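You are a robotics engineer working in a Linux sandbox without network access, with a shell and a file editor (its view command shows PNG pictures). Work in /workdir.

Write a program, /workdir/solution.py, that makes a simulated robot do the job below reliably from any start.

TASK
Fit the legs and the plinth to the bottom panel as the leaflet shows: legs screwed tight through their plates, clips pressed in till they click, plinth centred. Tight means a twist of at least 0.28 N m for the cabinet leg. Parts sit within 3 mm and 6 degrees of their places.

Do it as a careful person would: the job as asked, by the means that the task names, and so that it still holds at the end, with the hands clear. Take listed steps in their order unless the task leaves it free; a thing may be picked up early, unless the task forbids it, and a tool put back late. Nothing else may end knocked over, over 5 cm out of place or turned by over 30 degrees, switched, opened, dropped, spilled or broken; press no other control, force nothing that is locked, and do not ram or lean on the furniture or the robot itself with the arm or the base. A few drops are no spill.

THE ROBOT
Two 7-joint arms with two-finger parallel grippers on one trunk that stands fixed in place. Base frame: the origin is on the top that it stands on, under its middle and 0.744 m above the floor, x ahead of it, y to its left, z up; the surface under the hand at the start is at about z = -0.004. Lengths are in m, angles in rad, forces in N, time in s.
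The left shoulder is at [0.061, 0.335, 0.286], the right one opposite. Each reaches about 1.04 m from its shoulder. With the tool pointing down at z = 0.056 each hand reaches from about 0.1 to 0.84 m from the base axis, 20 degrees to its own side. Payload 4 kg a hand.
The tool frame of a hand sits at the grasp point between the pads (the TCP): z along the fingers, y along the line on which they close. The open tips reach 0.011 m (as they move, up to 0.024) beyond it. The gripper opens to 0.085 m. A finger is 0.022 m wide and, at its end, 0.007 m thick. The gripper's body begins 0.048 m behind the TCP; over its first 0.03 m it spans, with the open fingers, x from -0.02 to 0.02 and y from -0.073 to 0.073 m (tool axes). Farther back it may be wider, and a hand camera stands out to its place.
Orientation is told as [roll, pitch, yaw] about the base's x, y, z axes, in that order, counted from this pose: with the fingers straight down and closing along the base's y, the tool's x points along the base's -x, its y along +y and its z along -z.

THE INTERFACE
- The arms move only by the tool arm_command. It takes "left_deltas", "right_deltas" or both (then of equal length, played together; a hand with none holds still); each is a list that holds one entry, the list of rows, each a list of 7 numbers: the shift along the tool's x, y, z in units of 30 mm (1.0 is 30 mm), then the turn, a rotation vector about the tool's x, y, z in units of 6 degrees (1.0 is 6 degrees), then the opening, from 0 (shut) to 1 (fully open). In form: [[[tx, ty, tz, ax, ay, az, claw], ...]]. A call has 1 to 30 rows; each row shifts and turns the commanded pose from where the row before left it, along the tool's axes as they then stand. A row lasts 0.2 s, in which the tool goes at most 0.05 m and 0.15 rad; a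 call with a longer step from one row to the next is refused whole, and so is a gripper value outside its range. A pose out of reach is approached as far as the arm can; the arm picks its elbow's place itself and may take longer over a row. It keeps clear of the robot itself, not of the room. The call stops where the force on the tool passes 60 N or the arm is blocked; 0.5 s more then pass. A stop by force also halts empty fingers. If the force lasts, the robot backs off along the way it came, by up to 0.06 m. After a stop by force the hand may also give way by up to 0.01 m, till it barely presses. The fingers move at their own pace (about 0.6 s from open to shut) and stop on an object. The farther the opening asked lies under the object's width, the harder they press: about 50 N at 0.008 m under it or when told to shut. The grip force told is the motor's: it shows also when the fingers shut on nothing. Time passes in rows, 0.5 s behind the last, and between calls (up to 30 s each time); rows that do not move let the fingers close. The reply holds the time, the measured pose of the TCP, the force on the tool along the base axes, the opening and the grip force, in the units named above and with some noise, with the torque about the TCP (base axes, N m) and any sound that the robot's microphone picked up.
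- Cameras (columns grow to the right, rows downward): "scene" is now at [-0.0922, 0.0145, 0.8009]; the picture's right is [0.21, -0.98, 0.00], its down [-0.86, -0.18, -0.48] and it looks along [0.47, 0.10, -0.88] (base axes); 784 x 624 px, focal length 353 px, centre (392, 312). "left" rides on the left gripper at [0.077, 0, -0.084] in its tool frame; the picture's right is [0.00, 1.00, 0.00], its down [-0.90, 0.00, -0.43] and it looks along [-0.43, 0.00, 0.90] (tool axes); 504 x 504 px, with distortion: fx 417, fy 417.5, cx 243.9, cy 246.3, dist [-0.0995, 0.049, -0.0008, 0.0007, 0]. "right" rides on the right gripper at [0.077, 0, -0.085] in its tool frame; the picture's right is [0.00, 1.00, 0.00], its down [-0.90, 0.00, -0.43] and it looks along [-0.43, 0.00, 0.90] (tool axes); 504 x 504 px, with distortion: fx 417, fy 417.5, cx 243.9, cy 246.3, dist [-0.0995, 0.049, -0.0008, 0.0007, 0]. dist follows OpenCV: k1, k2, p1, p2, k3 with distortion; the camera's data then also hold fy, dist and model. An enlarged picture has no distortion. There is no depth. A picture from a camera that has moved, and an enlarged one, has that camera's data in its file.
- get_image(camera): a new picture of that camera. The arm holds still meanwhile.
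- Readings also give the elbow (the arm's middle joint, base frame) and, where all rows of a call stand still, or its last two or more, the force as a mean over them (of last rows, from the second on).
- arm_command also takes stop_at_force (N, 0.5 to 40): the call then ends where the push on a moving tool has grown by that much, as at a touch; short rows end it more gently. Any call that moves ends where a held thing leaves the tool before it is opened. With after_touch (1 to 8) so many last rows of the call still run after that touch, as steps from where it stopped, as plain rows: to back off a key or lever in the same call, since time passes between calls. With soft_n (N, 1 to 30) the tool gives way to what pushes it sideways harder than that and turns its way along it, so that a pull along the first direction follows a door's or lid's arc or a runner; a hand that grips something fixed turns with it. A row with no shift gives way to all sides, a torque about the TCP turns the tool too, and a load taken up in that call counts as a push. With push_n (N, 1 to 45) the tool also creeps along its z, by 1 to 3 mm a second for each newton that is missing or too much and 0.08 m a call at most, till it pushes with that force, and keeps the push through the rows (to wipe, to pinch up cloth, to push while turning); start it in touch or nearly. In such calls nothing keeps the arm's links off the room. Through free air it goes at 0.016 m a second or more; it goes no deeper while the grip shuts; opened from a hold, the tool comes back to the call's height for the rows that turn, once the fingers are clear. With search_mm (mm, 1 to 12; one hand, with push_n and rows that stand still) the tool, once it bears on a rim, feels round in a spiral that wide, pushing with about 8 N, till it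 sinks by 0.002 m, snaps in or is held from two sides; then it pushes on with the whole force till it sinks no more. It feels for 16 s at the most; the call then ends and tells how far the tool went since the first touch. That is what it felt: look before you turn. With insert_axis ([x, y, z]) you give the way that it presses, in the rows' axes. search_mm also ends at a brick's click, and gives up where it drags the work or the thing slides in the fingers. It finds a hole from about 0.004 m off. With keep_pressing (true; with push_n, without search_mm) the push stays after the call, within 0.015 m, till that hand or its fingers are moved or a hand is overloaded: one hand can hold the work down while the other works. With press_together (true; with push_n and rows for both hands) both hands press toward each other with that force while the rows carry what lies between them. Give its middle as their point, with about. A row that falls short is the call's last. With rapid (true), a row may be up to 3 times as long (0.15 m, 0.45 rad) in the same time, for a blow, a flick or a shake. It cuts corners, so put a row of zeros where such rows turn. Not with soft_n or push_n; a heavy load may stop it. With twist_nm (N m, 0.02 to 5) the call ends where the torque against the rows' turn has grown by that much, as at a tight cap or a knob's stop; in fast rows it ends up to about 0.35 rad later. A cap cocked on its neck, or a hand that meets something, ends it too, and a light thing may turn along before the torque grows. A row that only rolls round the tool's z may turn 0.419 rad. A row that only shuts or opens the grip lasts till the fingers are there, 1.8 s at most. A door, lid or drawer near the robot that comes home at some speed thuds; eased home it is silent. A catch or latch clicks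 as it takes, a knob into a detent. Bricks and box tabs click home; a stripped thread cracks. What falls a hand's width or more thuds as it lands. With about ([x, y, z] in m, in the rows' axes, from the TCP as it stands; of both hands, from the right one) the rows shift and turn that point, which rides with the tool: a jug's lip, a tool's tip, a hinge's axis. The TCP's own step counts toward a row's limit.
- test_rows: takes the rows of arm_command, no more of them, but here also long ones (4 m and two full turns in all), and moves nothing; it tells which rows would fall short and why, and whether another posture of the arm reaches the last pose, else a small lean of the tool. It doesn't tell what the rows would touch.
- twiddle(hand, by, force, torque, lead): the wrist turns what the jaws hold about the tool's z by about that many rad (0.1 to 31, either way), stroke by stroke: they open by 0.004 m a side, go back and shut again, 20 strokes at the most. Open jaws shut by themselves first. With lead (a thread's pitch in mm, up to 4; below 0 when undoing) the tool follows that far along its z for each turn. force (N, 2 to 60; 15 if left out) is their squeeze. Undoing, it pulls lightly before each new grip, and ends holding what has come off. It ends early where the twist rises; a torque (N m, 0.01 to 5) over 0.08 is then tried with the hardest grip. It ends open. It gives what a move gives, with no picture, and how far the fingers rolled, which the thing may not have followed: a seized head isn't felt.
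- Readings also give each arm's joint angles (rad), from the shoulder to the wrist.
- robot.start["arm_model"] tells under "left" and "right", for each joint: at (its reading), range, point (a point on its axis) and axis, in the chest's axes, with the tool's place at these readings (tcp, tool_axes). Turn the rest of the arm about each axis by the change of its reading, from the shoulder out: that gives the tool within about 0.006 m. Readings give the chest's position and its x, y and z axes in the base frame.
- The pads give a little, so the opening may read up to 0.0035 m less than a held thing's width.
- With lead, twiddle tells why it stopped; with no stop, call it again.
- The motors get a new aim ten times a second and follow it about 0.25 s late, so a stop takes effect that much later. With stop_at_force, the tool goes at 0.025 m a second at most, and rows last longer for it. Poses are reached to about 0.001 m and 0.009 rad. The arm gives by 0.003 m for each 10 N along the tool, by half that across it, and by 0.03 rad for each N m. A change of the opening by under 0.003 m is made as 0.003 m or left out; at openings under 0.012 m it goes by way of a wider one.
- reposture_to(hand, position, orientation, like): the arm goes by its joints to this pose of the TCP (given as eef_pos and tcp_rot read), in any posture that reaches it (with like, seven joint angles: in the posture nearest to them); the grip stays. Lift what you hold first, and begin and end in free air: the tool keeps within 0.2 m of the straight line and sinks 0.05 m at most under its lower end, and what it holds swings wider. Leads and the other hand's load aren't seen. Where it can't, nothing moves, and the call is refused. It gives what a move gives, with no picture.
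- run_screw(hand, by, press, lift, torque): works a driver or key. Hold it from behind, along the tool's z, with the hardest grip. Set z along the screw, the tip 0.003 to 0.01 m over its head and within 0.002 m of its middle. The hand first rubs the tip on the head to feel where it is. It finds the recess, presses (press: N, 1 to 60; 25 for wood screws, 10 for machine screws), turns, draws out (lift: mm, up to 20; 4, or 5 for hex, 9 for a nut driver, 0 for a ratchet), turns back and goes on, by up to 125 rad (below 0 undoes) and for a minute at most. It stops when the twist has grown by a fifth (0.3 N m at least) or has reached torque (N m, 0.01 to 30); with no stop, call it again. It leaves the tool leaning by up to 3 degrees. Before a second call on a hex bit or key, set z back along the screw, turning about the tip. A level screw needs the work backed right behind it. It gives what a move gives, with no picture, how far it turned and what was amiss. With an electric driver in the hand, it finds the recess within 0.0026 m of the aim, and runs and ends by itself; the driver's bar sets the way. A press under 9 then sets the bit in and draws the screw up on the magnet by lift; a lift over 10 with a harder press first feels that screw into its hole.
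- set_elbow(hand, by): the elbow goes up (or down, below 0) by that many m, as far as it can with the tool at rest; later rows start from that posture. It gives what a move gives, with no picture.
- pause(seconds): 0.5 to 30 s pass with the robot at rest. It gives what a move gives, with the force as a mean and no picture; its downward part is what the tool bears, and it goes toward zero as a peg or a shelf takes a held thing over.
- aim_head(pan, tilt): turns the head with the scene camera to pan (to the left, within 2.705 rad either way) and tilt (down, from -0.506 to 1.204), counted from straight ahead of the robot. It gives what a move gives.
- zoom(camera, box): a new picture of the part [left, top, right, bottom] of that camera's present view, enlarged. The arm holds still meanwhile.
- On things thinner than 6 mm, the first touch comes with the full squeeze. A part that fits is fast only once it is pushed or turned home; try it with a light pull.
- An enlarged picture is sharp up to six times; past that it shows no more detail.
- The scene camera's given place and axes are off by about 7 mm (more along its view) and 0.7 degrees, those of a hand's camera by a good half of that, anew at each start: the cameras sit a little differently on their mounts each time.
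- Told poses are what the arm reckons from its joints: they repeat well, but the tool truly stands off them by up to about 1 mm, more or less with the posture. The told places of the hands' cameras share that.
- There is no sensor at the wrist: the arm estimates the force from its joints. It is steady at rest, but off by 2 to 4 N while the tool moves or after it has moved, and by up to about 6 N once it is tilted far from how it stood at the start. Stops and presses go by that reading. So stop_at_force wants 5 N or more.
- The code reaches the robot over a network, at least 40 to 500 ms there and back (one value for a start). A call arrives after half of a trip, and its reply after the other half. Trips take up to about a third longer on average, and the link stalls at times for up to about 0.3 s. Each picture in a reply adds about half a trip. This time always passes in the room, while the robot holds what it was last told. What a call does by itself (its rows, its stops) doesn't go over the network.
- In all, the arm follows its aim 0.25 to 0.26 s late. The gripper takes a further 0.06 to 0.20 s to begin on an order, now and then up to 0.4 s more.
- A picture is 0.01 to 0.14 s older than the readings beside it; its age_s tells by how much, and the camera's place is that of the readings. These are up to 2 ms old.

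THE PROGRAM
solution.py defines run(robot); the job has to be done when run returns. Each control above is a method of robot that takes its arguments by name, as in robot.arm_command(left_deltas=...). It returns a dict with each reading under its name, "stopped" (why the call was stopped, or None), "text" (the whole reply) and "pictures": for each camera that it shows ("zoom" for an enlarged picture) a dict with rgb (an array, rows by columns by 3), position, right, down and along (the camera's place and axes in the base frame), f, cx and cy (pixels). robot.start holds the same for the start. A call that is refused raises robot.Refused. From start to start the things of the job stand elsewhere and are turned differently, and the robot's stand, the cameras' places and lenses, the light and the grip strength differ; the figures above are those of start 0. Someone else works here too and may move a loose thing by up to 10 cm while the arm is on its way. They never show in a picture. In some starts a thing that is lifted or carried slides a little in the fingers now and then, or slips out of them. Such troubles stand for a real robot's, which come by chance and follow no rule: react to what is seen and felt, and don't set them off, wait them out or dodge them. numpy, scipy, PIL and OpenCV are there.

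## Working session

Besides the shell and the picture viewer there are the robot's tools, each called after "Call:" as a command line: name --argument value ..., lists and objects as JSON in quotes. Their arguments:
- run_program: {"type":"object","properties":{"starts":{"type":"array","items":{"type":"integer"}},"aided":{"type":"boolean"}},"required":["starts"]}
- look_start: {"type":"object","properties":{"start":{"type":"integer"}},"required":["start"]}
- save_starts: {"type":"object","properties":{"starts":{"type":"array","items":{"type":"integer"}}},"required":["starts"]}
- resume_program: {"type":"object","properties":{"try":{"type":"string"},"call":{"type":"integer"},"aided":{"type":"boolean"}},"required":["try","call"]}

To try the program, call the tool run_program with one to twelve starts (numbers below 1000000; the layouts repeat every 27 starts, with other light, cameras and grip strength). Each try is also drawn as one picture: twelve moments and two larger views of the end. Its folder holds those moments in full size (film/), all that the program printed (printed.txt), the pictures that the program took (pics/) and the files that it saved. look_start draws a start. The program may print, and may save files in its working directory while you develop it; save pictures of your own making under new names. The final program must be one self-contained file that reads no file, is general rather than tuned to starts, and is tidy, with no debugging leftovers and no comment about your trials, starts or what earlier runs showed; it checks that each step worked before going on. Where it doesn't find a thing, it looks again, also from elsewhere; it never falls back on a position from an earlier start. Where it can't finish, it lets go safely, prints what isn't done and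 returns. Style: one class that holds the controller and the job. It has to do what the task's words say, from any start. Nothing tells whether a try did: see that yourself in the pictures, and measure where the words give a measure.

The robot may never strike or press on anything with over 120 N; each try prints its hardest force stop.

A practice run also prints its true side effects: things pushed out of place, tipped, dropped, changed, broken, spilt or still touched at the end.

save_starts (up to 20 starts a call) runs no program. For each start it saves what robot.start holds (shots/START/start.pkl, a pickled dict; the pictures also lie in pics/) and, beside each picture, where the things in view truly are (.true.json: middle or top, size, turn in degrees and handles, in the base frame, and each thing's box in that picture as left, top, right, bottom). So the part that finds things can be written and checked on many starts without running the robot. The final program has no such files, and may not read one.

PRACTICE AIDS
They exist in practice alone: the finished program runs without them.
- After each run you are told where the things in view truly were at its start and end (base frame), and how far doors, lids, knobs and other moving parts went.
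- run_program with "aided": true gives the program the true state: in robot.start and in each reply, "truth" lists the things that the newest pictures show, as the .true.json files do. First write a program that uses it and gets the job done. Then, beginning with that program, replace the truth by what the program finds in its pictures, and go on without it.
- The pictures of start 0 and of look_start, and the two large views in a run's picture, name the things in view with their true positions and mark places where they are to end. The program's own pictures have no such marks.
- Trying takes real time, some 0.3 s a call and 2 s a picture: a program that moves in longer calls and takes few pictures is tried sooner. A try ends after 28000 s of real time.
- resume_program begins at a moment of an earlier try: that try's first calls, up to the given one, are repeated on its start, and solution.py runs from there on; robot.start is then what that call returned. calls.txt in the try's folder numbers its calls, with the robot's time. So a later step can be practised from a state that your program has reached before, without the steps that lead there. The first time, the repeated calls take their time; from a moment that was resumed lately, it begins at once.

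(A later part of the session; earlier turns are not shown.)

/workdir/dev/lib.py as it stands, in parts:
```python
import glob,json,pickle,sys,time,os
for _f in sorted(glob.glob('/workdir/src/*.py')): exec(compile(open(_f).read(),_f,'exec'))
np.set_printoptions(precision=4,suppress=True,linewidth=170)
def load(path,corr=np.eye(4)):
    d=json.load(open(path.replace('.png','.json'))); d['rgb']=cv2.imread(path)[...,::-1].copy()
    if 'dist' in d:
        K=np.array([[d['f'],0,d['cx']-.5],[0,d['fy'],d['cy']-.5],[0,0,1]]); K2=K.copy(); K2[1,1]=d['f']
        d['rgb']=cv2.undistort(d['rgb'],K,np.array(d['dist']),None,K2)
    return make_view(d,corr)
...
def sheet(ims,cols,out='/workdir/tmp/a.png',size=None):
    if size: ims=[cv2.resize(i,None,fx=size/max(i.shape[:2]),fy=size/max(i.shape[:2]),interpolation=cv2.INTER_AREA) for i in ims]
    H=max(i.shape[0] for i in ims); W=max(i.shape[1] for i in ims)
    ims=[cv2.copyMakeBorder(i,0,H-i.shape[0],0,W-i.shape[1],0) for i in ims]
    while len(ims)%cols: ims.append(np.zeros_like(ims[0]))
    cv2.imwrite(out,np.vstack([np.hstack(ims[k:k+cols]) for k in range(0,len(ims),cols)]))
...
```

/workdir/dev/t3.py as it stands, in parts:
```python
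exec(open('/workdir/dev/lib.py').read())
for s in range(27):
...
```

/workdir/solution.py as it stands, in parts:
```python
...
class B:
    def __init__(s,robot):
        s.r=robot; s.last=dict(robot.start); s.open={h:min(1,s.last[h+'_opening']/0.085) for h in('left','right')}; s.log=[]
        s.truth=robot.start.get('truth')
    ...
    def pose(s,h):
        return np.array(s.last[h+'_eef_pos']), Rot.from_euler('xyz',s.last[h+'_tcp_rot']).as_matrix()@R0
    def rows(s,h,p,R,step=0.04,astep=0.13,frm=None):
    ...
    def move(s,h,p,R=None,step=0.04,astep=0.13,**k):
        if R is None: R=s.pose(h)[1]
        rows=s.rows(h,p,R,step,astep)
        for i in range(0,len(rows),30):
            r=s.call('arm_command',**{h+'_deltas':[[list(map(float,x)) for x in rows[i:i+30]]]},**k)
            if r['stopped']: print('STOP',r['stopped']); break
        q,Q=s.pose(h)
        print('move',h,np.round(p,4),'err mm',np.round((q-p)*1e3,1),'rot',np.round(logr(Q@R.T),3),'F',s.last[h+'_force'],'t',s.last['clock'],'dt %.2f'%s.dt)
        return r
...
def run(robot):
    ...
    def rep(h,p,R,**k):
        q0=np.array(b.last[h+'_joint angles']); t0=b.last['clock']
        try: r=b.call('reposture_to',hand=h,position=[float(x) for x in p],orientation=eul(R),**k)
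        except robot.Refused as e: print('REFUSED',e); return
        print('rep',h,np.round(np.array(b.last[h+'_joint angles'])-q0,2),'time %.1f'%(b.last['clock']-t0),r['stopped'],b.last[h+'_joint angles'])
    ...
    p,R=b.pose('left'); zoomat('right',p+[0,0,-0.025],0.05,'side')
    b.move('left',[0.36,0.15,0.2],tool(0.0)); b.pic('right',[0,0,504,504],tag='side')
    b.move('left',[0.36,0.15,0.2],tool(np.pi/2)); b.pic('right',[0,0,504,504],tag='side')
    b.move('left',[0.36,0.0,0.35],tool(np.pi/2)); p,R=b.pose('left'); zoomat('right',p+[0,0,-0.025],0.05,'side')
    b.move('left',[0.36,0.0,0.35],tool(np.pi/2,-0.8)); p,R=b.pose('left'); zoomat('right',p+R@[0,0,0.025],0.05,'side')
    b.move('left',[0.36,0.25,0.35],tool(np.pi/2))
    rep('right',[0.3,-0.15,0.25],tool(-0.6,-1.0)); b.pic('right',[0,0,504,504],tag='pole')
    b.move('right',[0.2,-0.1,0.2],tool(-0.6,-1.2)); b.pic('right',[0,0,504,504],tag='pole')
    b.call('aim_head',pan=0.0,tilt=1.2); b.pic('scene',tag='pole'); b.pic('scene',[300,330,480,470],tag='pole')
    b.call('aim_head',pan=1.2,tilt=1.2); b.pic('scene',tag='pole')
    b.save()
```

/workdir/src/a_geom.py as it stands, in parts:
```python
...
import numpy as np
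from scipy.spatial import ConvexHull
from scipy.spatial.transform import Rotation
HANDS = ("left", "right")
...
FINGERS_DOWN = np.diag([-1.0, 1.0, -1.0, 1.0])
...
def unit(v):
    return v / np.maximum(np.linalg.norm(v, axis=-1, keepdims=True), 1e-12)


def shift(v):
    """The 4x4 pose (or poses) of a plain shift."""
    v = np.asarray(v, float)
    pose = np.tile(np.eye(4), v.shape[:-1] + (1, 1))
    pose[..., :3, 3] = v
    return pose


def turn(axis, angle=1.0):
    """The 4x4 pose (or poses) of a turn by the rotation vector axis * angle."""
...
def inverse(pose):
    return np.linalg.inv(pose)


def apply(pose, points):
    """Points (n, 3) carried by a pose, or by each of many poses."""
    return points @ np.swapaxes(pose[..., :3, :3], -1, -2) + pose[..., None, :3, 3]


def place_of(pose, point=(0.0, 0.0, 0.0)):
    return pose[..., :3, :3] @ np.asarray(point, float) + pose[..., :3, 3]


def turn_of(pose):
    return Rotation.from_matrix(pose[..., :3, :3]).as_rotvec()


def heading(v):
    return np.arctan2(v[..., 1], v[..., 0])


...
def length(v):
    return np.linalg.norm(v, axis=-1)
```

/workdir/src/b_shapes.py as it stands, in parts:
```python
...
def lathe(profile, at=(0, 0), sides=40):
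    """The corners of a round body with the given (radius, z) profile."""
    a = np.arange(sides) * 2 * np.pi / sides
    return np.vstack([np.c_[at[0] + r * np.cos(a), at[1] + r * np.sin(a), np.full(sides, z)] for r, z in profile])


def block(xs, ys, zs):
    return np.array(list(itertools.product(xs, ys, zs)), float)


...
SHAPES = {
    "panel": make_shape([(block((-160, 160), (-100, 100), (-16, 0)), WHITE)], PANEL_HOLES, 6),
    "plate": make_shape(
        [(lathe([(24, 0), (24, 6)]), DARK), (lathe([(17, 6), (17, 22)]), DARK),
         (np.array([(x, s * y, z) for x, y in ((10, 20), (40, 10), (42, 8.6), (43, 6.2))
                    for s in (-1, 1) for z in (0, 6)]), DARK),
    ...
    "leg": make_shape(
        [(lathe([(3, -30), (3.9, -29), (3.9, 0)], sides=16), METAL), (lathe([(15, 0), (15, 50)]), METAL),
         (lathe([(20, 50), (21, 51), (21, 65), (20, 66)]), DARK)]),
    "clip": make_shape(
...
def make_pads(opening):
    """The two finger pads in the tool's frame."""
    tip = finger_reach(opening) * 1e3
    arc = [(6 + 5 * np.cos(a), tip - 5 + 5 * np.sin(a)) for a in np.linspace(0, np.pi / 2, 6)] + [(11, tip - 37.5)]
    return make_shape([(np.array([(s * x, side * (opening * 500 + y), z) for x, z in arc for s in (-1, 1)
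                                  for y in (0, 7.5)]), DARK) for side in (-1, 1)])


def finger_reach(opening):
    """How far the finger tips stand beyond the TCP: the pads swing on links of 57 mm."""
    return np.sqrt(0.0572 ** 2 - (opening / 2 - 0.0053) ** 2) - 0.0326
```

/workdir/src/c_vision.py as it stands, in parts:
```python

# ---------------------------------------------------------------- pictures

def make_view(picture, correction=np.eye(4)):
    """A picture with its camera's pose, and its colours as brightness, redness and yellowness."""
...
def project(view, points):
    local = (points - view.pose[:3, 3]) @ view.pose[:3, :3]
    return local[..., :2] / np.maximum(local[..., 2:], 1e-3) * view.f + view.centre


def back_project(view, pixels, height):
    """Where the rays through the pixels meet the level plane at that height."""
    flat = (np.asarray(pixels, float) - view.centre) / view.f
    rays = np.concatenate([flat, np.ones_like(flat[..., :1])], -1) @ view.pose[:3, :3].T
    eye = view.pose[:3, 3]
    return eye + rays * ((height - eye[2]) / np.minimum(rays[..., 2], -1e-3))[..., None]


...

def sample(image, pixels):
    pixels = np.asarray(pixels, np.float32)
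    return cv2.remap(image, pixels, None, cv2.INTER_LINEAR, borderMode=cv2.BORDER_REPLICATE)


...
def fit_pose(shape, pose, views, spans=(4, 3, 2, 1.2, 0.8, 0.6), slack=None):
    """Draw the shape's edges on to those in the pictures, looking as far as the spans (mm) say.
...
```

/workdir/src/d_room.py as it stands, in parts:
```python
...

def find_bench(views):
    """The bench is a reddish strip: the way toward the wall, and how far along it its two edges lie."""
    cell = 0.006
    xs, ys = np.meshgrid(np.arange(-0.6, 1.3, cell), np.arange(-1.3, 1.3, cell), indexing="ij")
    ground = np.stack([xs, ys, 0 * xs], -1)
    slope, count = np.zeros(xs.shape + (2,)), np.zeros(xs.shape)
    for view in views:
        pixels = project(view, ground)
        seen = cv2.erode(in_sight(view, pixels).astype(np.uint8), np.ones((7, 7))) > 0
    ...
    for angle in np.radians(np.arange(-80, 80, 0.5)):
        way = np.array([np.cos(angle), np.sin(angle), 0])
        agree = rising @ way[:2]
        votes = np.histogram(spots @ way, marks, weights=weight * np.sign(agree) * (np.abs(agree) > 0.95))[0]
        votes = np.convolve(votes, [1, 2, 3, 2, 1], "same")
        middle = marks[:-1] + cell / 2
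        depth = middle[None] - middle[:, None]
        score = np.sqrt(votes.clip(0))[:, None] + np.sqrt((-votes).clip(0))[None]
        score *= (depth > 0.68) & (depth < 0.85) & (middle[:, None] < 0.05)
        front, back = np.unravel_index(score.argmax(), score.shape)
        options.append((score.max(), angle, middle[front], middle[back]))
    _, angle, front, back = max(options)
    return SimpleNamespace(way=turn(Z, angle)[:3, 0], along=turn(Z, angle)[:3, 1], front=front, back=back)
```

```bash
cd /workdir && cat > src/e_arm.py <<'E'


# ---------------------------------------------------------------- the arms

def make_arm(model, chest):
    """The arm's joint axes and tool pose with all joints at zero, where it stands straight up."""
    pose, points, axes = chest, [], []
    for at, point, axis in zip(model["at"], np.array(model["point"]), unit(np.array(model["axis"]))):
        points.append(place_of(pose, point))
        axes.append(pose[:3, :3] @ axis)
        pose = pose @ shift(point) @ turn(axis, -at) @ shift(-point)
    tool = shift(model["tcp"])
    tool[:3, :3] = Rotation.from_matrix(np.transpose(model["tool_axes"])).as_matrix()
    low, high = np.transpose(model["range"])
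    return SimpleNamespace(points=np.array(points), axes=np.array(axes), tool=pose @ tool, low=low, high=high,
                           sense=np.sign(np.sum(axes, 1)))


def forward(arm, angles):
    """For postures (n, 7): the joints' places (n, 7, 3) and the tool's poses (n, 4, 4)."""
    pose, places = np.tile(np.eye(4), (len(angles), 1, 1)), []
    for point, axis, angle in zip(arm.points, arm.axes, np.transpose(angles)):
        places.append(place_of(pose, point))
        pose = pose @ (shift(point) @ turn(axis, angle) @ shift(-point))
    return np.stack(places, 1), pose @ arm.tool


def solve_posture(arm, poses, swing):
    """Postures for tool poses (n, 4, 4), the elbow swung aside from its top by swing; and their room to the limits."""
    shoulder, elbow, wrist = arm.points[[1, 3, 5], 2]
    upper, fore = elbow - shoulder, wrist - elbow
    span = place_of(poses, (0, 0, wrist - arm.tool[2, 3])) - [*arm.points[0, :2], shoulder]
    far, way = length(span), unit(span)
    bend = np.arccos(((far ** 2 - upper ** 2 - fore ** 2) / (2 * upper * fore)).clip(-1, 1))
    rise = np.arctan2(fore * np.sin(bend), upper + fore * np.cos(bend))[:, None]
    top = unit(Z - way * way[:, 2:])
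    swing = np.broadcast_to(swing, far.shape)[:, None]
    up = np.cos(rise) * way + np.sin(rise) * (np.cos(swing) * top + np.sin(swing) * np.cross(way, top))
    out = span - upper * up
    lean = np.where(((out - up * (out * up).sum(1, keepdims=True))[:, :2] * up[:, :2]).sum(1) >= 0, 1, -1)
    q1, q2 = heading(up * lean[:, None]), lean * np.arccos(up[:, 2].clip(-1, 1))
    frame = (turn(Z, q1) @ turn(Y, q2))[:, :3, :3]
    q3 = heading(np.einsum("nji,nj->ni", frame, out))
    frame = frame @ (turn(Z, q3) @ turn(Y, bend))[:, :3, :3]
    rest = np.swapaxes(frame, 1, 2) @ poses[:, :3, :3] @ arm.tool[:3, :3].T
    flip = np.where(np.abs(heading(rest[:, :, 2])) < 2.0, 1, -1)
    q5, q6 = heading(rest[:, :, 2] * flip[:, None]), flip * np.arccos(rest[:, 2, 2].clip(-1, 1))
    q7 = np.arctan2(flip * rest[:, 2, 1], -flip * rest[:, 2, 0])
    angles = np.stack([q1, q2, q3, bend, q5, q6, q7], 1) * arm.sense
    return angles, np.minimum(np.minimum(angles - arm.low, arm.high - angles).min(1), bend - 0.2)


def hand_balls(opening):
    """Balls (x, y, z, radius) in the tool's frame that fill the fingers, the gripper, its cameras and the wrist."""
    y, z = opening * 500, finger_reach(opening) * 1e3
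    half = [(x, y + 3.3, z - back, 4) for x, back in ((-6, 4), (0, 4), (6, 4), (-7.3, 9), (7.3, 9), (-7.3, 15),
                                                      (7.3, 15), (-7.3, 23), (7.3, 23), (-7.3, 32), (7.3, 32))]
    half += [(0, y + 7, z - 19, 7.5), (0, y + 8, z - 29, 9)]
    half += [(x, y + 11, z - 46, 13) for x in (-7, 7)] + [(x, y / 2 + 12, z / 2 - 57, 14) for x in (-7, 7)]
    half += [(0, y + 20, z - 53, 11), (0, 0.6 * y + 40, z / 2 - 57, 12), (0, 0.3 * y + 53, -76, 16), (0, 42, -88, 20)]
    half += [(0, 20, -75, 26), (81, 10, -92, 27), (58, 25, -168, 28)]
    middle = [(0, 0, -105, 39), (0, 0, -135, 42), (45, 0, -120, 25), (0, 0, -170, 48), (0, 0, -215, 48),
              (0, 0, -260, 52), (0, 0, -310, 62)]
    return np.vstack([half, np.multiply(half, [1, -1, 1, 1]), middle]) * 1e-3


def carried_balls(balls, poses):
    centres = apply(poses, balls[:, :3])
    return np.concatenate([centres, np.broadcast_to(balls[:, 3:], centres.shape[:-1] + (1,))], -1)


def link_balls(places):
    """Balls (n, m, 4) that fill the upper arm and the forearm."""
    balls = []
    for a, b, parts in ((1, 3, ((0.2, 62), (0.4, 52), (0.6, 52), (0.8, 62), (1, 75))),
                        (3, 5, ((0.2, 62), (0.4, 52), (0.6, 48), (0.8, 52)))):
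        for share, radius in parts:
            balls.append(np.c_[places[:, a] + share * (places[:, b] - places[:, a]), np.full(len(places), radius * 1e-3)])
    return np.stack(balls, 1)


def column_balls(arm):
    """Balls that fill the column on which the arm stands."""
    x, y, top = *arm.points[0, :2], arm.points[1, 2]
    return np.array([(x, y, z, 0.052) for z in np.arange(0, top - 0.05, 0.03)] + [(x, y, top, 0.072)])


MAST_BALLS = np.array([(-0.03, 0, z, 0.035) for z in np.arange(0.0, 0.75, 0.03)]
                      + [(0, 0, 0.02, 0.06), (-0.08, 0, 0.8, 0.1)])


def ball_gap(balls, others):
    """The least gap between each set of balls (n, m, 4) and the other balls (k, 4)."""
    flat = balls.reshape(-1, 4)
    square = (flat[:, :3] ** 2).sum(1)[:, None] - 2 * flat[:, :3] @ others[:, :3].T + (others[:, :3] ** 2).sum(1)
    return ((np.sqrt(square.clip(0)) - others[:, 3]).min(1) - flat[:, 3]).reshape(balls.shape[:2]).min(1)
E
python3 - <<'E'
import re
s=open('/workdir/src/d_room.py').read()
s=s.replace("(depth > 0.68) & (depth < 0.85)","(np.abs(depth - BENCH_DEPTH) < 0.035)")
s=s.replace("def find_bench(",'''BENCH_DEPTH = 0.8
TALLEST = 0.28
CELL = 0.0025
MAP_CORNER = np.array([-0.5, -1.25])
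MAP_SIZE = (680, 1000)
LEVELS = np.array([6, 10, 14, 16, 19, 22, 25, 28, 32, 36, 40, 44, 52, 64, 82, 92, 104, 125, 155, 195, 240, 280]) * 1e-3


def cell_of(points):
    index = np.floor((points[..., :2] - MAP_CORNER) / CELL).astype(int).clip(0, np.subtract(MAP_SIZE, 1))
    return index[..., 0], index[..., 1]


def cells_round(low, high):
    """The slices of the height map that cover a box, and the middles of their cells."""
    (i0, j0), (i1, j1) = cell_of(low), cell_of(high)
    return np.s_[i0:i1 + 1, j0:j1 + 1], (np.moveaxis(np.mgrid[i0:i1 + 1, j0:j1 + 1], 0, -1) + 0.5) * CELL + MAP_CORNER


def stamp(heights, shape, pose):
    """Raise the height map to the top of a shape."""
    for corners, planes in zip(shape.pieces, shape.solids):
        corners, planes = apply(pose, corners), planes @ inverse(pose)
        box, middles = cells_round(corners.min(0), corners.max(0))
        rate = np.where(np.abs(planes[:, 2]) < 1e-6, 1e-6, planes[:, 2])
        at = -(middles @ planes[:, :2].T + planes[:, 3]) / rate
        top, bottom = at[..., rate > 0].min(-1), at[..., rate < 0].max(-1)
        heights[box] = np.maximum(heights[box], np.where(top >= bottom, top, 0))


def distance_field(heights):
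    """For each cell and level, how far (mm) it is to the nearest thing that stands so high."""
    limits = (LEVELS + np.r_[0.003, LEVELS[:-1]]) / 2
    slices = [cv2.convertScaleAbs(cv2.distanceTransform((heights < limit).astype(np.uint8), cv2.DIST_L2, 5).clip(0, 100),
                                  alpha=CELL * 1e3) for limit in limits]
    return cv2.merge(slices)


def field_gap(field, balls):
    """The gap between each ball, its height counted from the bench, and the things in the height map."""
    aside = (field[cell_of(balls)].astype(np.float32) * 1e-3 - CELL / 2).clip(0)
    above = (balls[..., 2:3] - LEVELS).astype(np.float32).clip(0)
    return np.sqrt((aside ** 2 + above ** 2).min(-1)) - balls[..., 3]


def find_bench(''')
open('/workdir/src/d_room.py','w').write(s)
s=open('/workdir/src/b_shapes.py').read()
s=s.replace("(3, -30), (3.9, -29), (3.9, 0)","(3, -32), (3.9, -31), (3.9, 0)").replace("(15, 0), (15, 50)","(15, 0), (15, 48)").replace("(20, 50), (21, 51), (21, 65), (20, 66)","(20, 48), (21, 49), (21, 63), (20, 64)").replace("for y in (0, 7.5)","for y in (0, 6.5)")
open('/workdir/src/b_shapes.py','w').write(s)
E
cat > src/m_robot.py <<'E'


# ---------------------------------------------------------------- the robot and its job

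FULL_OPENING = 0.085
SWINGS = np.array([0, 0.3, -0.3, 0.65, -0.65])


class PlinthBaseJob:
    """Drives the two arms through the leaflet's steps. A step that goes wrong raises RuntimeError."""

    def __init__(self, robot):
        self.robot = robot
        self.state = dict(robot.start)
        chest = shift(self.state["chest position"])
        self.arm = {hand: make_arm(self.state["arm_model"][hand], chest) for hand in HANDS}
        self.opening = dict.fromkeys(HANDS, FULL_OPENING)
        self.held = dict.fromkeys(HANDS)
        self.told_mount = {hand: inverse(self.tool(hand)) @ make_view(self.state["pictures"][hand]).pose
                           for hand in HANDS}
        self.mount = dict(self.told_mount)
        self.bench = None
        self.top = 0.0
        self.heights = np.full(MAP_SIZE, TALLEST, np.float32)
        self.parts = []
        self.field = distance_field(self.heights)

    # ------------------------------------------------------------ readings and plain moves

    def call(self, name, **arguments):
        try:
            reply = getattr(self.robot, name)(**arguments)
        except self.robot.Refused as refusal:
            raise RuntimeError(f"{name} was refused: {refusal}") from None
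        self.state.update(reply)
        return reply

    def tool(self, hand):
        pose = shift(self.state[hand + "_eef_pos"])
        pose[:3, :3] = Rotation.from_euler("xyz", self.state[hand + "_tcp_rot"]).as_matrix()
        return pose @ FINGERS_DOWN

    def posture(self, hand):
        return np.array(self.state[hand + "_joint angles"])

    def gap(self, hand):
        return self.state[hand + "_opening"]

    def force(self, hand):
        return np.array(self.state[hand + "_force"])

    def play(self, hand, steps, **options):
        """Play steps (poses, each in the frame of the one before) as rows; returns why they were stopped, if so."""
        claw = min(self.opening[hand] / FULL_OPENING, 1.0)
        rows = [[*map(float, place_of(step) / 0.03), *map(float, turn_of(step) / np.radians(6)), float(claw)]
                for step in steps]
        for first in range(0, len(rows), 30):
            reply = self.call("arm_command", **{hand + "_deltas": [rows[first:first + 30]]}, **options)
            if reply["stopped"]:
                return reply["stopped"]
        return None

    def line(self, hand, goal, pace=0.04, **options):
        """Go straight to a tool pose, by at most pace a row."""
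        start = self.tool(hand)
        change = inverse(start) @ goal
        count = int(max(length(place_of(change)) / pace, length(turn_of(change)) / 0.13)) + 1
        share = np.linspace(0, 1, count + 1)
        poses = shift(share[:, None] * place_of(change)) @ turn(turn_of(change), share)
        return self.play(hand, inverse(poses[:-1]) @ poses[1:], **options)

    def glide(self, hand, goal, pace=0.04):
        """A straight move through free air."""
        stopped = self.line(hand, goal, pace)
        if stopped:
            raise RuntimeError(stopped)

    def grip(self, hand, opening):
        self.opening[hand] = min(opening, FULL_OPENING)
        self.play(hand, [np.eye(4)])

    # ------------------------------------------------------------ keeping clear

    def map_obstacles(self, without=()):
        heights = self.heights.copy()
        for part in self.parts:
            if not any(part is other for other in without):
                stamp(heights, SHAPES[part.kind], shift(-self.top * Z) @ part.pose)
        self.field = distance_field(heights)

    def body_balls(self, hand):
        places, tool = forward(self.arm[hand], self.posture(hand)[None])
        return np.vstack([link_balls(places)[0], carried_balls(hand_balls(self.gap(hand)), tool)[0]])

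    def load_balls(self, hand):
        """Balls in the tool's frame for the hand as it is now, with what it holds."""
        balls, held = hand_balls(self.gap(hand)), self.held[hand]
        if held is None:
            return balls
        skin = apply(held.pose, SHAPES[held.kind].skin[:60])
        return np.vstack([balls, np.c_[skin, np.full(len(skin), 0.015 if held.kind == "plinth" else 0.005)]])

    def room_gap(self, balls):
        """For each set of balls (n, m, 4) the least gap to the wall, the mast and the things on the bench."""
        things = field_gap(self.field, balls - [0, 0, self.top, 0])
        wall = self.bench.back - 0.015 - balls[..., :3] @ self.bench.way - balls[..., 3]
        over = balls[..., 2] - self.top - balls[..., 3]
        over = np.where(balls[..., 3] < 0.0045, (over - 0.001) * 10, over)
        return np.minimum(np.minimum(np.minimum(things, wall), over).min(1), ball_gap(balls, MAST_BALLS))

    def hand_gap(self, balls, poses):
        balls = carried_balls(balls, poses)
        columns = np.vstack([column_balls(arm) for arm in self.arm.values()])
        return np.minimum(self.room_gap(balls), ball_gap(balls, columns))

    def arm_gap(self, hand, postures, balls=None):
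        """The least gap that the arm keeps in each posture; with balls, also the hand, and to the other arm."""
        other = other_hand(hand)
        places, tools = forward(self.arm[hand], postures)
        links = link_balls(places)
        gap = np.minimum(self.room_gap(links), ball_gap(links, column_balls(self.arm[other])))
        if balls is None:
            return gap
        moving = np.concatenate([links, carried_balls(balls, tools)], 1)
        return np.minimum(np.minimum(gap, self.hand_gap(balls, tools)), ball_gap(moving, self.body_balls(other)) - 0.02)

    def best_posture(self, hand, paths, start):
        """For tool paths (n, k, 4, 4): the posture to begin each in, and its cost (infinite where there is none)."""
        count, stops = paths.shape[:2]
        poses = np.broadcast_to(paths[:, None], (count, len(SWINGS), stops, 4, 4)).reshape(-1, 4, 4)
        angles, room = solve_posture(self.arm[hand], poses, np.tile(np.repeat(SWINGS, stops), count))
        angles, room = angles.reshape(-1, stops, 7), room.reshape(-1, stops).min(1)
        fine = (room > 0.03) & (np.abs(np.diff(angles, axis=1)).max((1, 2), initial=0) < 1.0)
        cost = np.full(len(angles), np.inf)
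        if fine.any():
            gap = self.arm_gap(hand, angles[fine].reshape(-1, 7)).reshape(-1, stops).min(1)
            straight_wrist = (0.35 - np.abs(angles[fine, :, 5]).min(1)).clip(0)
            cost[fine] = (np.where(gap > 0.012, 0, np.inf) + 6 * (0.25 - room[fine]).clip(0) + 3 * straight_wrist
                          + 0.25 * np.abs(angles[fine, 0] - start).max(1))
        cost = cost.reshape(count, -1) + np.abs(SWINGS)
        best = cost.argmin(1)
        return angles.reshape(count, -1, stops, 7)[np.arange(count), best, 0], cost.min(1)

    def route(self, hand, goal):
        """Postures that lead to the goal by clear, straight joint moves, or None."""
        arm, start, balls = self.arm[hand], self.posture(hand), self.load_balls(hand)
        random = np.random.default_rng(0)
        nodes = [start, goal]
        for end in (start, goal):
            for height in (0.06, 0.14, 0.25, 0.36):
                raised = shift(height * Z) @ forward(arm, end[None])[1]
                options = solve_posture(arm, np.repeat(raised, len(SWINGS), 0), SWINGS)[0]
                nodes.append(options[length(options - end).argmin()])
        for share in random.uniform(0, 1, 120):
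            node = start + (goal - start) * (share + random.normal(0, 0.25, 7)).clip(0, 1)
            nodes.append(node + random.normal([0, -0.4, 0, 0, 0, 0, 0], [0.3, 0.3, 0.1, 0.35, 0.3, 0.4, 0.1]))
        nodes = np.array(nodes).clip(arm.low + 0.01, arm.high - 0.01)
        gaps = self.arm_gap(hand, nodes, balls)
        keep = (gaps > 0.03) | (np.arange(len(nodes)) < 2)
        nodes, gaps = nodes[keep], gaps[keep]
        apart = np.abs(nodes[:, None] - nodes[None])
        costs, cleared = apart.max(2) + 0.1 * apart.sum(2) + 0.4, set()
        for _ in range(400):
            before = dijkstra(costs, indices=0, return_predecessors=True)[1]
            if before[1] < 0:
                break
            chain = [1]
            while chain[0] != 0:
                chain.insert(0, before[chain[0]])
            for a, b in zip(chain, chain[1:]):
                if (a, b) not in cleared:
                    way = np.linspace(nodes[a], nodes[b], int(apart[a, b].max() / 0.04) + 3)
                    gone = np.linspace(0, apart[a, b].max(), len(way))
                    wanted = np.minimum(gaps[a] + 0.04 * gone, gaps[b] + 0.04 * gone[::-1]).clip(None, 0.024) - 0.004
                    if (self.arm_gap(hand, way, balls) < wanted).any():
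                        costs[a, b] = costs[b, a] = np.inf
                        break
                    cleared.add((a, b))
            else:
                return list(nodes[chain[1:]])
        return None

    def swing_to(self, hand, goal):
        """A straight joint move, in halves wherever the tool would stray far from a straight line."""
        start = self.posture(hand)
        poses = forward(self.arm[hand], np.linspace(start, goal, 21))[1]
        path = place_of(poses)
        stray = length(path - np.linspace(path[0], path[-1], 21)).max()
        if stray > 0.16 or path[:, 2].min() < path[[0, -1], 2].min() - 0.035:
            self.swing_to(hand, (start + goal) / 2)
            self.swing_to(hand, goal)
            return
        angles = Rotation.from_matrix((poses[-1] @ FINGERS_DOWN)[:3, :3]).as_euler("xyz")
        reply = self.call("reposture_to", hand=hand, position=path[-1].tolist(), orientation=angles.tolist(),
                          like=goal.tolist())
        if reply["stopped"]:
            raise RuntimeError(reply["stopped"])

    def travel(self, hand, goal):
        nodes = self.route(hand, goal)
        if nodes is None:
            raise RuntimeError(f"no clear way for the {hand} arm")
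        for node in nodes:
            self.swing_to(hand, node)

    def park(self, hand):
        """Fold the arm up on its own side, out of the other one's way."""
        arm, side = self.arm[hand], 1 if hand == "left" else -1
        now = self.posture(hand)
        bearings = np.radians(np.arange(60, 171, 10))
        options = np.array([[side * b, -0.15, 0, 1.75, 0, 1.2, 0] for b in bearings]) * arm.sense
        options[:, 6] = now[6].clip(-2.5, 2.5)
        gap = self.arm_gap(hand, options, self.load_balls(hand))
        goal = options[(np.abs(bearings - 1.4) + 100 * (0.05 - gap).clip(0)).argmin()]
        if np.abs(goal - now).max() > 0.2:
            self.travel(hand, goal)

    def go(self, hand, goal):
        """Bring the arm to a posture, with the other one parked first if it stands anywhere near."""
        way = np.linspace(self.posture(hand), goal, 12)
        places, tools = forward(self.arm[hand], way)
        moving = np.concatenate([link_balls(places), carried_balls(self.load_balls(hand), tools)], 1)
        gaps = ball_gap(moving, self.body_balls(other_hand(hand)))
        if gaps.min() < 0.05 or gaps[-1] < 0.16:
            self.park(other_hand(hand))
        self.travel(hand, goal)

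    # ------------------------------------------------------------ looking

    def robot_balls(self, camera):
        """The balls of the robot that may hide something from a camera, but for those of its own hand."""
        balls = [MAST_BALLS[:-1] if camera == "scene" else MAST_BALLS]
        for hand in HANDS:
            links = link_balls(forward(self.arm[hand], self.posture(hand)[None])[0])[0]
            balls += [column_balls(self.arm[hand]), links if hand == camera else self.body_balls(hand)]
        return np.vstack(balls)

    def look(self, camera, points=None):
        """A picture, enlarged round the points if there are any, with what the robot hides marked blind."""
        start = self.robot.start["pictures"][camera]
        size = np.array(np.shape(start["rgb"])[1::-1])
        low, high = np.zeros(2), size
        if points is not None:
            lens = SimpleNamespace(pose=self.tool(camera) @ self.mount[camera], f=0.98 * start["f"],
                                   centre=np.array([start["cx"], start["cy"]]))
            pixels = project(lens, points).clip(0, size)
            side = min(max(np.ptp(pixels, axis=0).max() + 30, 110), size.min())
            low = ((pixels.min(0) + pixels.max(0) - side) / 2).clip(0, size - side)
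            high = low + side
        picture = self.call("zoom", camera=camera, box=[int(v) for v in (*low, *high)])["pictures"]["zoom"]
        if camera == "scene":
            view = make_view(picture)
        else:
            view = make_view(picture, inverse(self.told_mount[camera]) @ self.mount[camera])
            view.tool = view.pose @ inverse(self.mount[camera])
            for corners in finger_blocks(self.gap(camera)):
                hide(view, apply(view.tool, corners))
        hide_balls(view, self.robot_balls(camera))
        return view

    def calibrate(self, hand):
        """Find how the hand's camera truly sits, from where it sees the finger pads."""
        pads, tool = make_pads(self.gap(hand)), self.tool(hand)
        views = [self.look(hand, apply(tool, corners)) for corners in pads.pieces]
        for view in views:
            view.blind[:] = 0
        guesses = views[0].tool @ shift(np.vstack([np.zeros(3), 0.003 * np.eye(3), -0.003 * np.eye(3)]))
        slack = np.diag([0.004 ** -2] * 3 + [0.01 ** -2] * 3)
        fits = [fit_pose(pads, guess, views, (4, 3, 2, 1.5, 1, 0.6, 0.4, 0.3, 0.2), slack) for guess in guesses]
        pose, share = max(fits, key=lambda fit: fit[1])
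        self.mount[hand] = inverse(pose) @ views[0].pose
        return share

    def find_wall(self):
        views = []
        for pan in (-0.9, 0.0, 0.9):
            self.call("aim_head", pan=pan, tilt=1.15)
            views.append(self.look("scene"))
        self.bench = find_bench(views)

    def find_viewpoint(self, target, distance, hands=HANDS):
        """The hand and posture that put a camera most nearly over the target, with room to shift about."""
        leans = [(0, 0)] + list(itertools.product((0.2, 0.4, 0.65), np.arange(8) * np.pi / 4))
        lean, bearing, roll = np.array([(*pair, r) for pair in leans for r in np.arange(12) * np.pi / 6]).T
        cameras = (shift(target) @ turn(Z, bearing) @ turn(Y, lean) @ turn(Z, roll - bearing) @ shift(distance * Z)
                   @ turn(X, np.pi - 0.08))
        sight = target + np.linspace(0.15, 1, 12)[:, None] * (place_of(cameras) - target)[:, None]
        sight = np.concatenate([sight, np.full(sight.shape[:2] + (1,), 0.02)], -1)
        fixed = np.vstack([MAST_BALLS] + [column_balls(arm) for arm in self.arm.values()])
        hidden = (np.minimum(field_gap(self.field, sight[:, 2:] - [0, 0, self.top, 0]).min(1), ball_gap(sight, fixed)) < 0)
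        options = []
        for hand in hands:
            paths = cameras[:, None] @ shift(STEREO_STEPS * distance) @ inverse(self.mount[hand])
            gap = self.hand_gap(self.load_balls(hand), paths.reshape(-1, 4, 4)).reshape(len(paths), -1).min(1)
            clear = np.flatnonzero(gap > 0.02)
            if len(clear):
                postures, cost = self.best_posture(hand, paths[clear], self.posture(hand))
                cost += 2 * lean[clear] + 5 * hidden[clear]
                options.append((cost.min(), hand, postures[cost.argmin()]))
        cost, hand, posture = min(options, key=lambda option: option[0], default=(np.inf, None, None))
        if cost == np.inf:
            raise RuntimeError("no camera can be brought over that place")
        return hand, posture

    def scan(self, target, distance):
        hand, posture = self.find_viewpoint(target, distance)
        self.go(hand, posture)
        camera = self.tool(hand) @ self.mount[hand]
        views = [self.look(hand)]
        for step in STEREO_STEPS[1:] * distance:
            self.glide(hand, camera @ shift(step) @ inverse(self.mount[hand]))
            views.append(self.look(hand))
        return views
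E
python3 - <<'E'
def sub(f,a,b):
    s=open('/workdir/src/'+f).read(); assert a in s,(f,a); open('/workdir/src/'+f,'w').write(s.replace(a,b))
sub('a_geom.py','from scipy.spatial import ConvexHull','from scipy.sparse.csgraph import dijkstra\nfrom scipy.spatial import ConvexHull')
sub('e_arm.py','def make_arm(','def other_hand(hand):\n    return HANDS[hand == "left"]\n\n\ndef make_arm(')
sub('m_robot.py','SWINGS = np','STEREO_STEPS = np.array([(0, 0, 0), (0.12, -0.07, 0), (-0.07, -0.12, 0)])\nSWINGS = np')
open('/workdir/src/b_shapes.py','a').write('''

def finger_blocks(opening):
    """Corners of blocks in the tool's frame that hold the fingers, as far as the hand's camera sees them."""
    y, z = opening * 500, finger_reach(opening) * 1e3
    blocks = [block((-11.3, 11.3), (y - 0.4, y + 7), (z - 38, z)), block((-8, 8), (y + 5, y + 15), (z - 45, z - 9)),
              np.vstack([block((-20, 20), (y - 0.5, y + 22), (z - 50, z - 37)), block((-20, 20), (5, 70), (-75,))])]
    return [corners * [1, side, 1] * 1e-3 for corners in blocks for side in (-1, 1)]
''')
sub('c_vision.py','def sample(','''def hide(view, corners):
    """Mark the part of the picture that a convex body hides."""
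    pixels = project(view, corners).clip(-20000, 20000).round().astype(np.int32)
    cv2.fillConvexPoly(view.blind, cv2.convexHull(pixels), 1)


def hide_balls(view, balls):
    ring = lathe([(1, 0)], sides=16)
    for ball in balls:
        sight = ball[:3] - place_of(view.pose)
        if sight @ view.pose[:3, 2] > 0.3 * length(sight) and length(sight) > 1.2 * ball[3]:
            across = unit(np.cross(sight, view.pose[:3, 0]))
            axes = np.array([across, np.cross(unit(sight), across), unit(sight)])
            hide(view, ball[:3] + (1.08 * ball[3] + 0.004) * ring @ axes)


def sample(''')
E
cat > dev/sub.py <<'E'
def sub(f,a,b,n=1):
    f=f if f.startswith('/') else '/workdir/src/'+f
    s=open(f).read(); assert s.count(a)>=1,(f,a); assert n==0 or s.count(a)==n,(s.count(a),a); open(f,'w').write(s.replace(a,b))
def redef(f,name,new):
    "replace a whole def (top-level or method) by new text"
    import re
    f=f if f.startswith('/') else '/workdir/src/'+f
    L=open(f).read().split('\n')
    i=[k for k,l in enumerate(L) if re.match(r'\s*def '+name+r'\(',l)]; assert len(i)==1,(name,i); i=i[0]
    ind=len(L[i])-len(L[i].lstrip()); j=i+1
    while j<len(L) and (not L[j].strip() or len(L[j])-len(L[j].lstrip())>ind): j+=1
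    while not L[j-1].strip(): j-=1
    new=new.strip('\n')
    if not new:
        while j<len(L) and not L[j].strip(): j+=1
    open(f,'w').write('\n'.join(L[:i]+(new.split('\n') if new else [])+L[j:]))
E
cat > dev/trace.py <<'E'


# ======== dev tracing
import time as _time, pickle as _pickle
np.set_printoptions(precision=4,suppress=True,linewidth=170)
def show(T): return 'p=%s r=%s'%(np.round(place_of(T)*1e3,2),np.round(np.degrees(turn_of(T)),2))
_LOG=open('trace.txt','w',buffering=1); _T0=_time.time(); _VIEWS=open('views.pkl','wb'); _N=[0]
def log(*a): print(*a,file=_LOG)
_call=PlinthBaseJob.call
def _traced(self,name,**k):
    t=_time.time(); c0=self.state.get('clock')
    h=k.get('hand') or ('left' if 'left_deltas' in k else 'right' if 'right_deltas' in k else None)
    q0=self.posture(h) if h else None
    try: r=_call(self,name,**k)
    except RuntimeError as e: log('   REFUSED',name,e,{a:np.round(b,3) if isinstance(b,list) else b for a,b in k.items() if 'deltas' not in a}); raise
    _N[0]+=1
    if h and name!='test_rows':
        extra={a:b for a,b in k.items() if 'deltas' not in a and a not in('hand','position','orientation','like')}
        if 'like' in k: extra='dq %.2f off %.2f q %s'%(np.abs(q0-k['like']).max(),np.abs(self.posture(h)-k['like']).max(),np.round(self.posture(h),2))
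        news={a:b for a,b in r.items() if not a.startswith(('left','right','chest','head','hardest','stops so')) and a not in('text','pictures','truth','clock','stopped')}
        log('   #%d t=%.1f(+%.1f) real %.0f(+%.1f)'%(_N[0],r['clock'],r['clock']-c0,_time.time()-_T0,_time.time()-t),name[:9],h[0],'p',r[h+'_eef_pos'],'F',r[h+'_force'],'T',r[h+'_wrist_torque'],'w',r[h+'_opening'],r[h+'_grasp_force'],extra or '',('STOP '+r['stopped']) if r['stopped'] else '',news or '')
    return r
PlinthBaseJob.call=_traced
_look=PlinthBaseJob.look; _NV=[0]
def _tlook(self,camera,*a,**k):
    v=_look(self,camera,*a,**k); import sys,glob
    v.n=_NV[0]; _NV[0]+=1
    d={a:b for a,b in vars(v).items() if a not in('colour','rgb','blind')}
    d.update(blind=cv2.imencode('.png',v.blind)[1],file=max(glob.glob('pics/*_zoom.png'),key=lambda f:int(f[5:].split('_')[0])),camera=camera,why=sys._getframe(1).f_code.co_name,truth=self.state.get('truth'),
             state={a:b for a,b in self.state.items() if a.startswith(('left_','right_','clock'))},bench=self.bench,top=self.top,mount=dict(self.mount),told=dict(self.told_mount),
             parts=[dict(vars(p)) for p in self.parts],held={h:(dict(vars(x)) if x else None) for h,x in self.held.items()})
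    _pickle.dump(d,_VIEWS); _VIEWS.flush()
    log('   view',v.n,camera,d['why'],d['file'])
    return v
PlinthBaseJob.look=_tlook
E
cat > dev/e3.py <<'E'
def run(robot):
    j=PlinthBaseJob(robot)
    for h in HANDS: log('cal',h,j.calibrate(h),show(j.mount[h]@inverse(j.told_mount[h])))
    j.find_wall(); b=j.bench; log(b)
    for h in HANDS:
        T=j.tool(h); j.glide(h,shift((0.35-T[2,3])*Z)@T)
    v=make_view(robot.start['pictures']['scene']); g=back_project(v,v.centre,0); u=g@b.along
    for du,dv,z in ((0,0.45,0),(-0.1,0.17,0.08),(-0.42,0.17,0.08),(-0.38,0.55,0),(0.38,0.55,0),(0.38,0.2,0)):
        try: j.scan((u+du)*b.along+(b.back-dv)*b.way+z*Z,0.52)
        except RuntimeError as e: log('FAIL',du,dv,e); print('FAIL',du,dv,e)
    for h in HANDS: log('cal',h,j.calibrate(h),show(j.mount[h]@inverse(j.told_mount[h])))
E
cat > build.sh <<'E'
#!/bin/bash
# usage: build.sh [extra dev files...]
cd /workdir; cat src/*.py "$@" > solution.py; python3 -m py_compile solution.py
E
chmod +x build.sh; ./build.sh dev/trace.py dev/e3.py
python3 - <<'E'
exec(open('/workdir/dev/lib.py').read())
d=pickle.load(open('/workdir/shots/0/start.pkl','rb'))
j=PlinthBaseJob(SimpleNamespace(start=d))
for h in HANDS:
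    print(show(inverse(j.tool(h))@forward(j.arm[h],j.posture(h)[None])[1][0]))
    q,room=solve_posture(j.arm[h],np.repeat((j.tool(h)@turn(X,.5))[None],5,0),SWINGS); print(q,room,j.posture(h))
    for T in forward(j.arm[h],q)[1]: print(show(inverse(j.tool(h)@turn(X,.5))@T))
ims=[]
for s in (2,7):
  d=pickle.load(open(f'/workdir/shots/{s}/start.pkl','rb')); j=PlinthBaseJob(SimpleNamespace(start=d))
  v=make_view(d['pictures']['scene']); hide_balls(v,j.robot_balls('scene')); im=v.rgb[...,::-1].copy()
  cv2.drawContours(im,cv2.findContours(v.blind,cv2.RETR_LIST,1)[0],-1,(0,255,0),1); ims.append(im)
j.bench=find_bench([v]); t=time.time(); h,q=j.find_viewpoint(np.array([.3,.2,0]),.52); print(h,q,time.time()-t); print(j.route(h,q),time.time()-t)
sheet(ims,2)
E
```

```text
p=[ 0.11  0.7  -0.57] r=[-0.01 -0.07 -0.05]
[[-0.4534  0.5659 -0.      1.4183 -0.4501  1.4088 -2.5574]
 [-0.1629  0.6066  0.4932  1.4183 -0.6722  1.5271 -2.369 ]
 [-0.744   0.6066 -0.4932  1.4183 -0.2051  1.3373 -2.7713]
 [ 0.0682  0.736   0.9674  1.4183 -0.9002  1.7104 -2.1865]
 [-0.975   0.736  -0.9674  1.4183  0.0954  1.323  -3.037 ]] [0.4969 0.515  0.283  0.3317 0.0174] [ 0.279  0.48   0.688  1.536 -0.314  1.237 -2.686]
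p=[-0.59 -1.03  0.44] r=[-0.01  0.   -0.01]
p=[-5.01  2.6   2.42] r=[-0.01  0.01 -0.01]
p=[ 3.91 -4.53 -1.61] r=[-0.01  0.   -0.01]
p=[-8.31  6.71  4.33] r=[-0.01  0.01 -0.01]
p=[ 8.09 -7.08 -4.35] r=[-0.01 -0.   -0.01]
p=[-0.02  0.05  0.11] r=[ 0.04  0.04 -0.06]
[[ 0.9572  0.5983  0.      1.1312  0.288   1.8224  2.196 ]
 [ 0.7261  0.6294 -0.4566  1.1312  0.4762  1.8908  2.0192]
 [ 1.1884  0.6294  0.4566  1.1312  0.0928  1.7877  2.3806]
 [ 0.5307  0.7309 -0.921   1.1312  0.6832  2.0079  1.8274]
 [ 1.3838  0.7309  0.921   1.1312 -0.1377  1.7925  2.5989]] [0.2196 0.1513 0.2544 0.0341 0.2496] [ 0.686  0.311 -0.099  1.47   0.031  1.363  2.354]
p=[ 1.09  0.68 -0.21] r=[0.   0.01 0.01]
p=[ 3.49 -4.34 -1.29] r=[0.   0.01 0.01]
p=[-1.75  5.44  1.01] r=[0.   0.01 0.01]
p=[ 4.78 -9.66 -2.39] r=[0.   0.01 0.01]
p=[-5.2   9.44  2.83] r=[0.   0.01 0.01]
left [ 0.9789 -0.3794  0.      1.8628  0.3025  1.4533 -0.9837] 0.06652474403381348
[array([ 0.9789, -0.3794,  0.    ,  1.8628,  0.3025,  1.4533, -0.9837])] 0.0800776481628418
```

View /workdir/tmp/a.png

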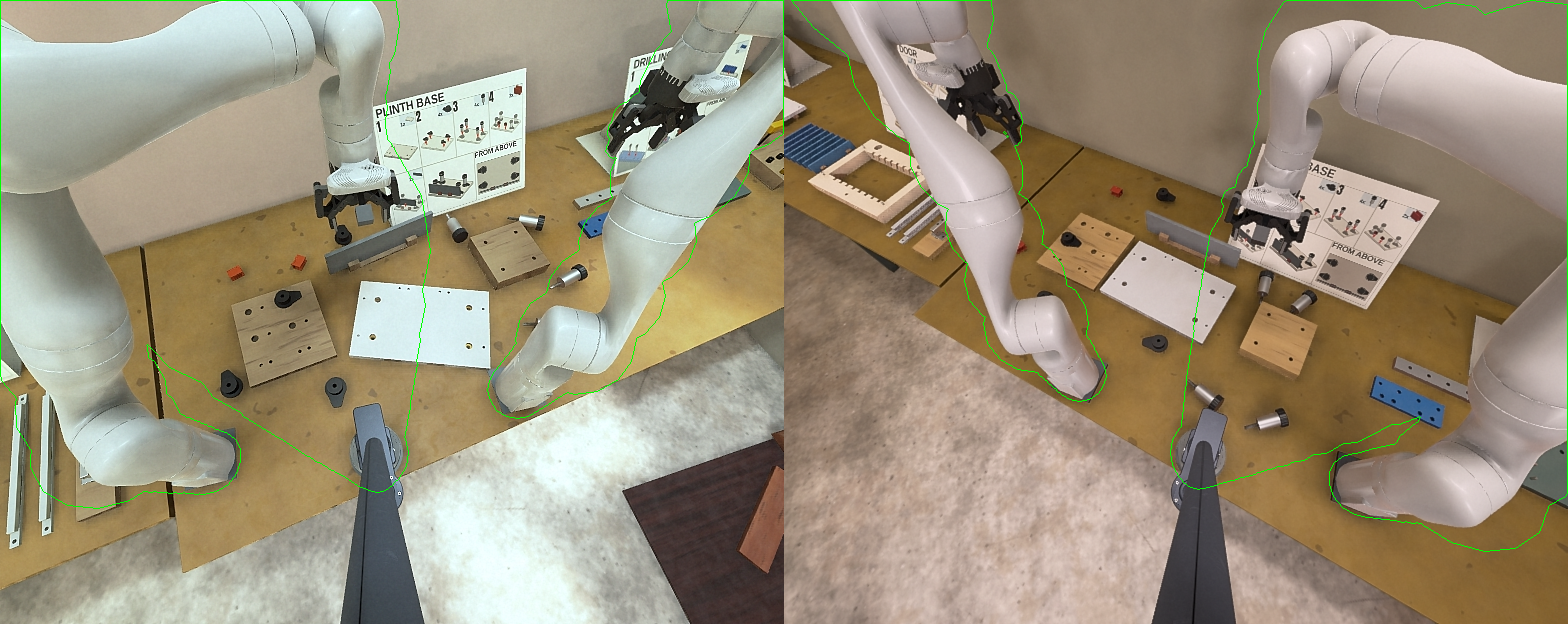

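```bash
cd /workdir && python3 - <<'E'
exec(open('/workdir/dev/sub.py').read())
redef('c_vision.py','hide','''
def hide(view, corners):
    """Mark the part of the picture that a convex body hides."""
    local = apply(inverse(view.pose), corners)
    pixels = local[:, :2] / np.maximum(local[:, 2], 0.05 * length(local))[:, None] * view.f + view.centre
    cv2.fillConvexPoly(view.blind, cv2.convexHull(pixels.round().astype(np.int32)), 1)
''')
sub('/workdir/dev/e3.py',"    v=make_view(","""    if abs(j.state['left_eef_pos'][1]+0.057)<0.01:
        T=shift([0.35,0.05,0.36])@turn(Y,1.0)@turn(Z,0.)@FINGERS_DOWN
        T=shift([0.35,0.1,0.36])@turn(Y,0.45)@turn(Z,np.pi)@FINGERS_DOWN
        q,c=j.best_posture('left',T[None,None],j.posture('left')); log(q,c); j.go('left',q[0]); j.look('left'); j.call('aim_head',pan=-1.2,tilt=1.1); j.look('left')
    v=make_view(""")
E
./build.sh dev/trace.py dev/e3.py
```

```text
(no output)
```

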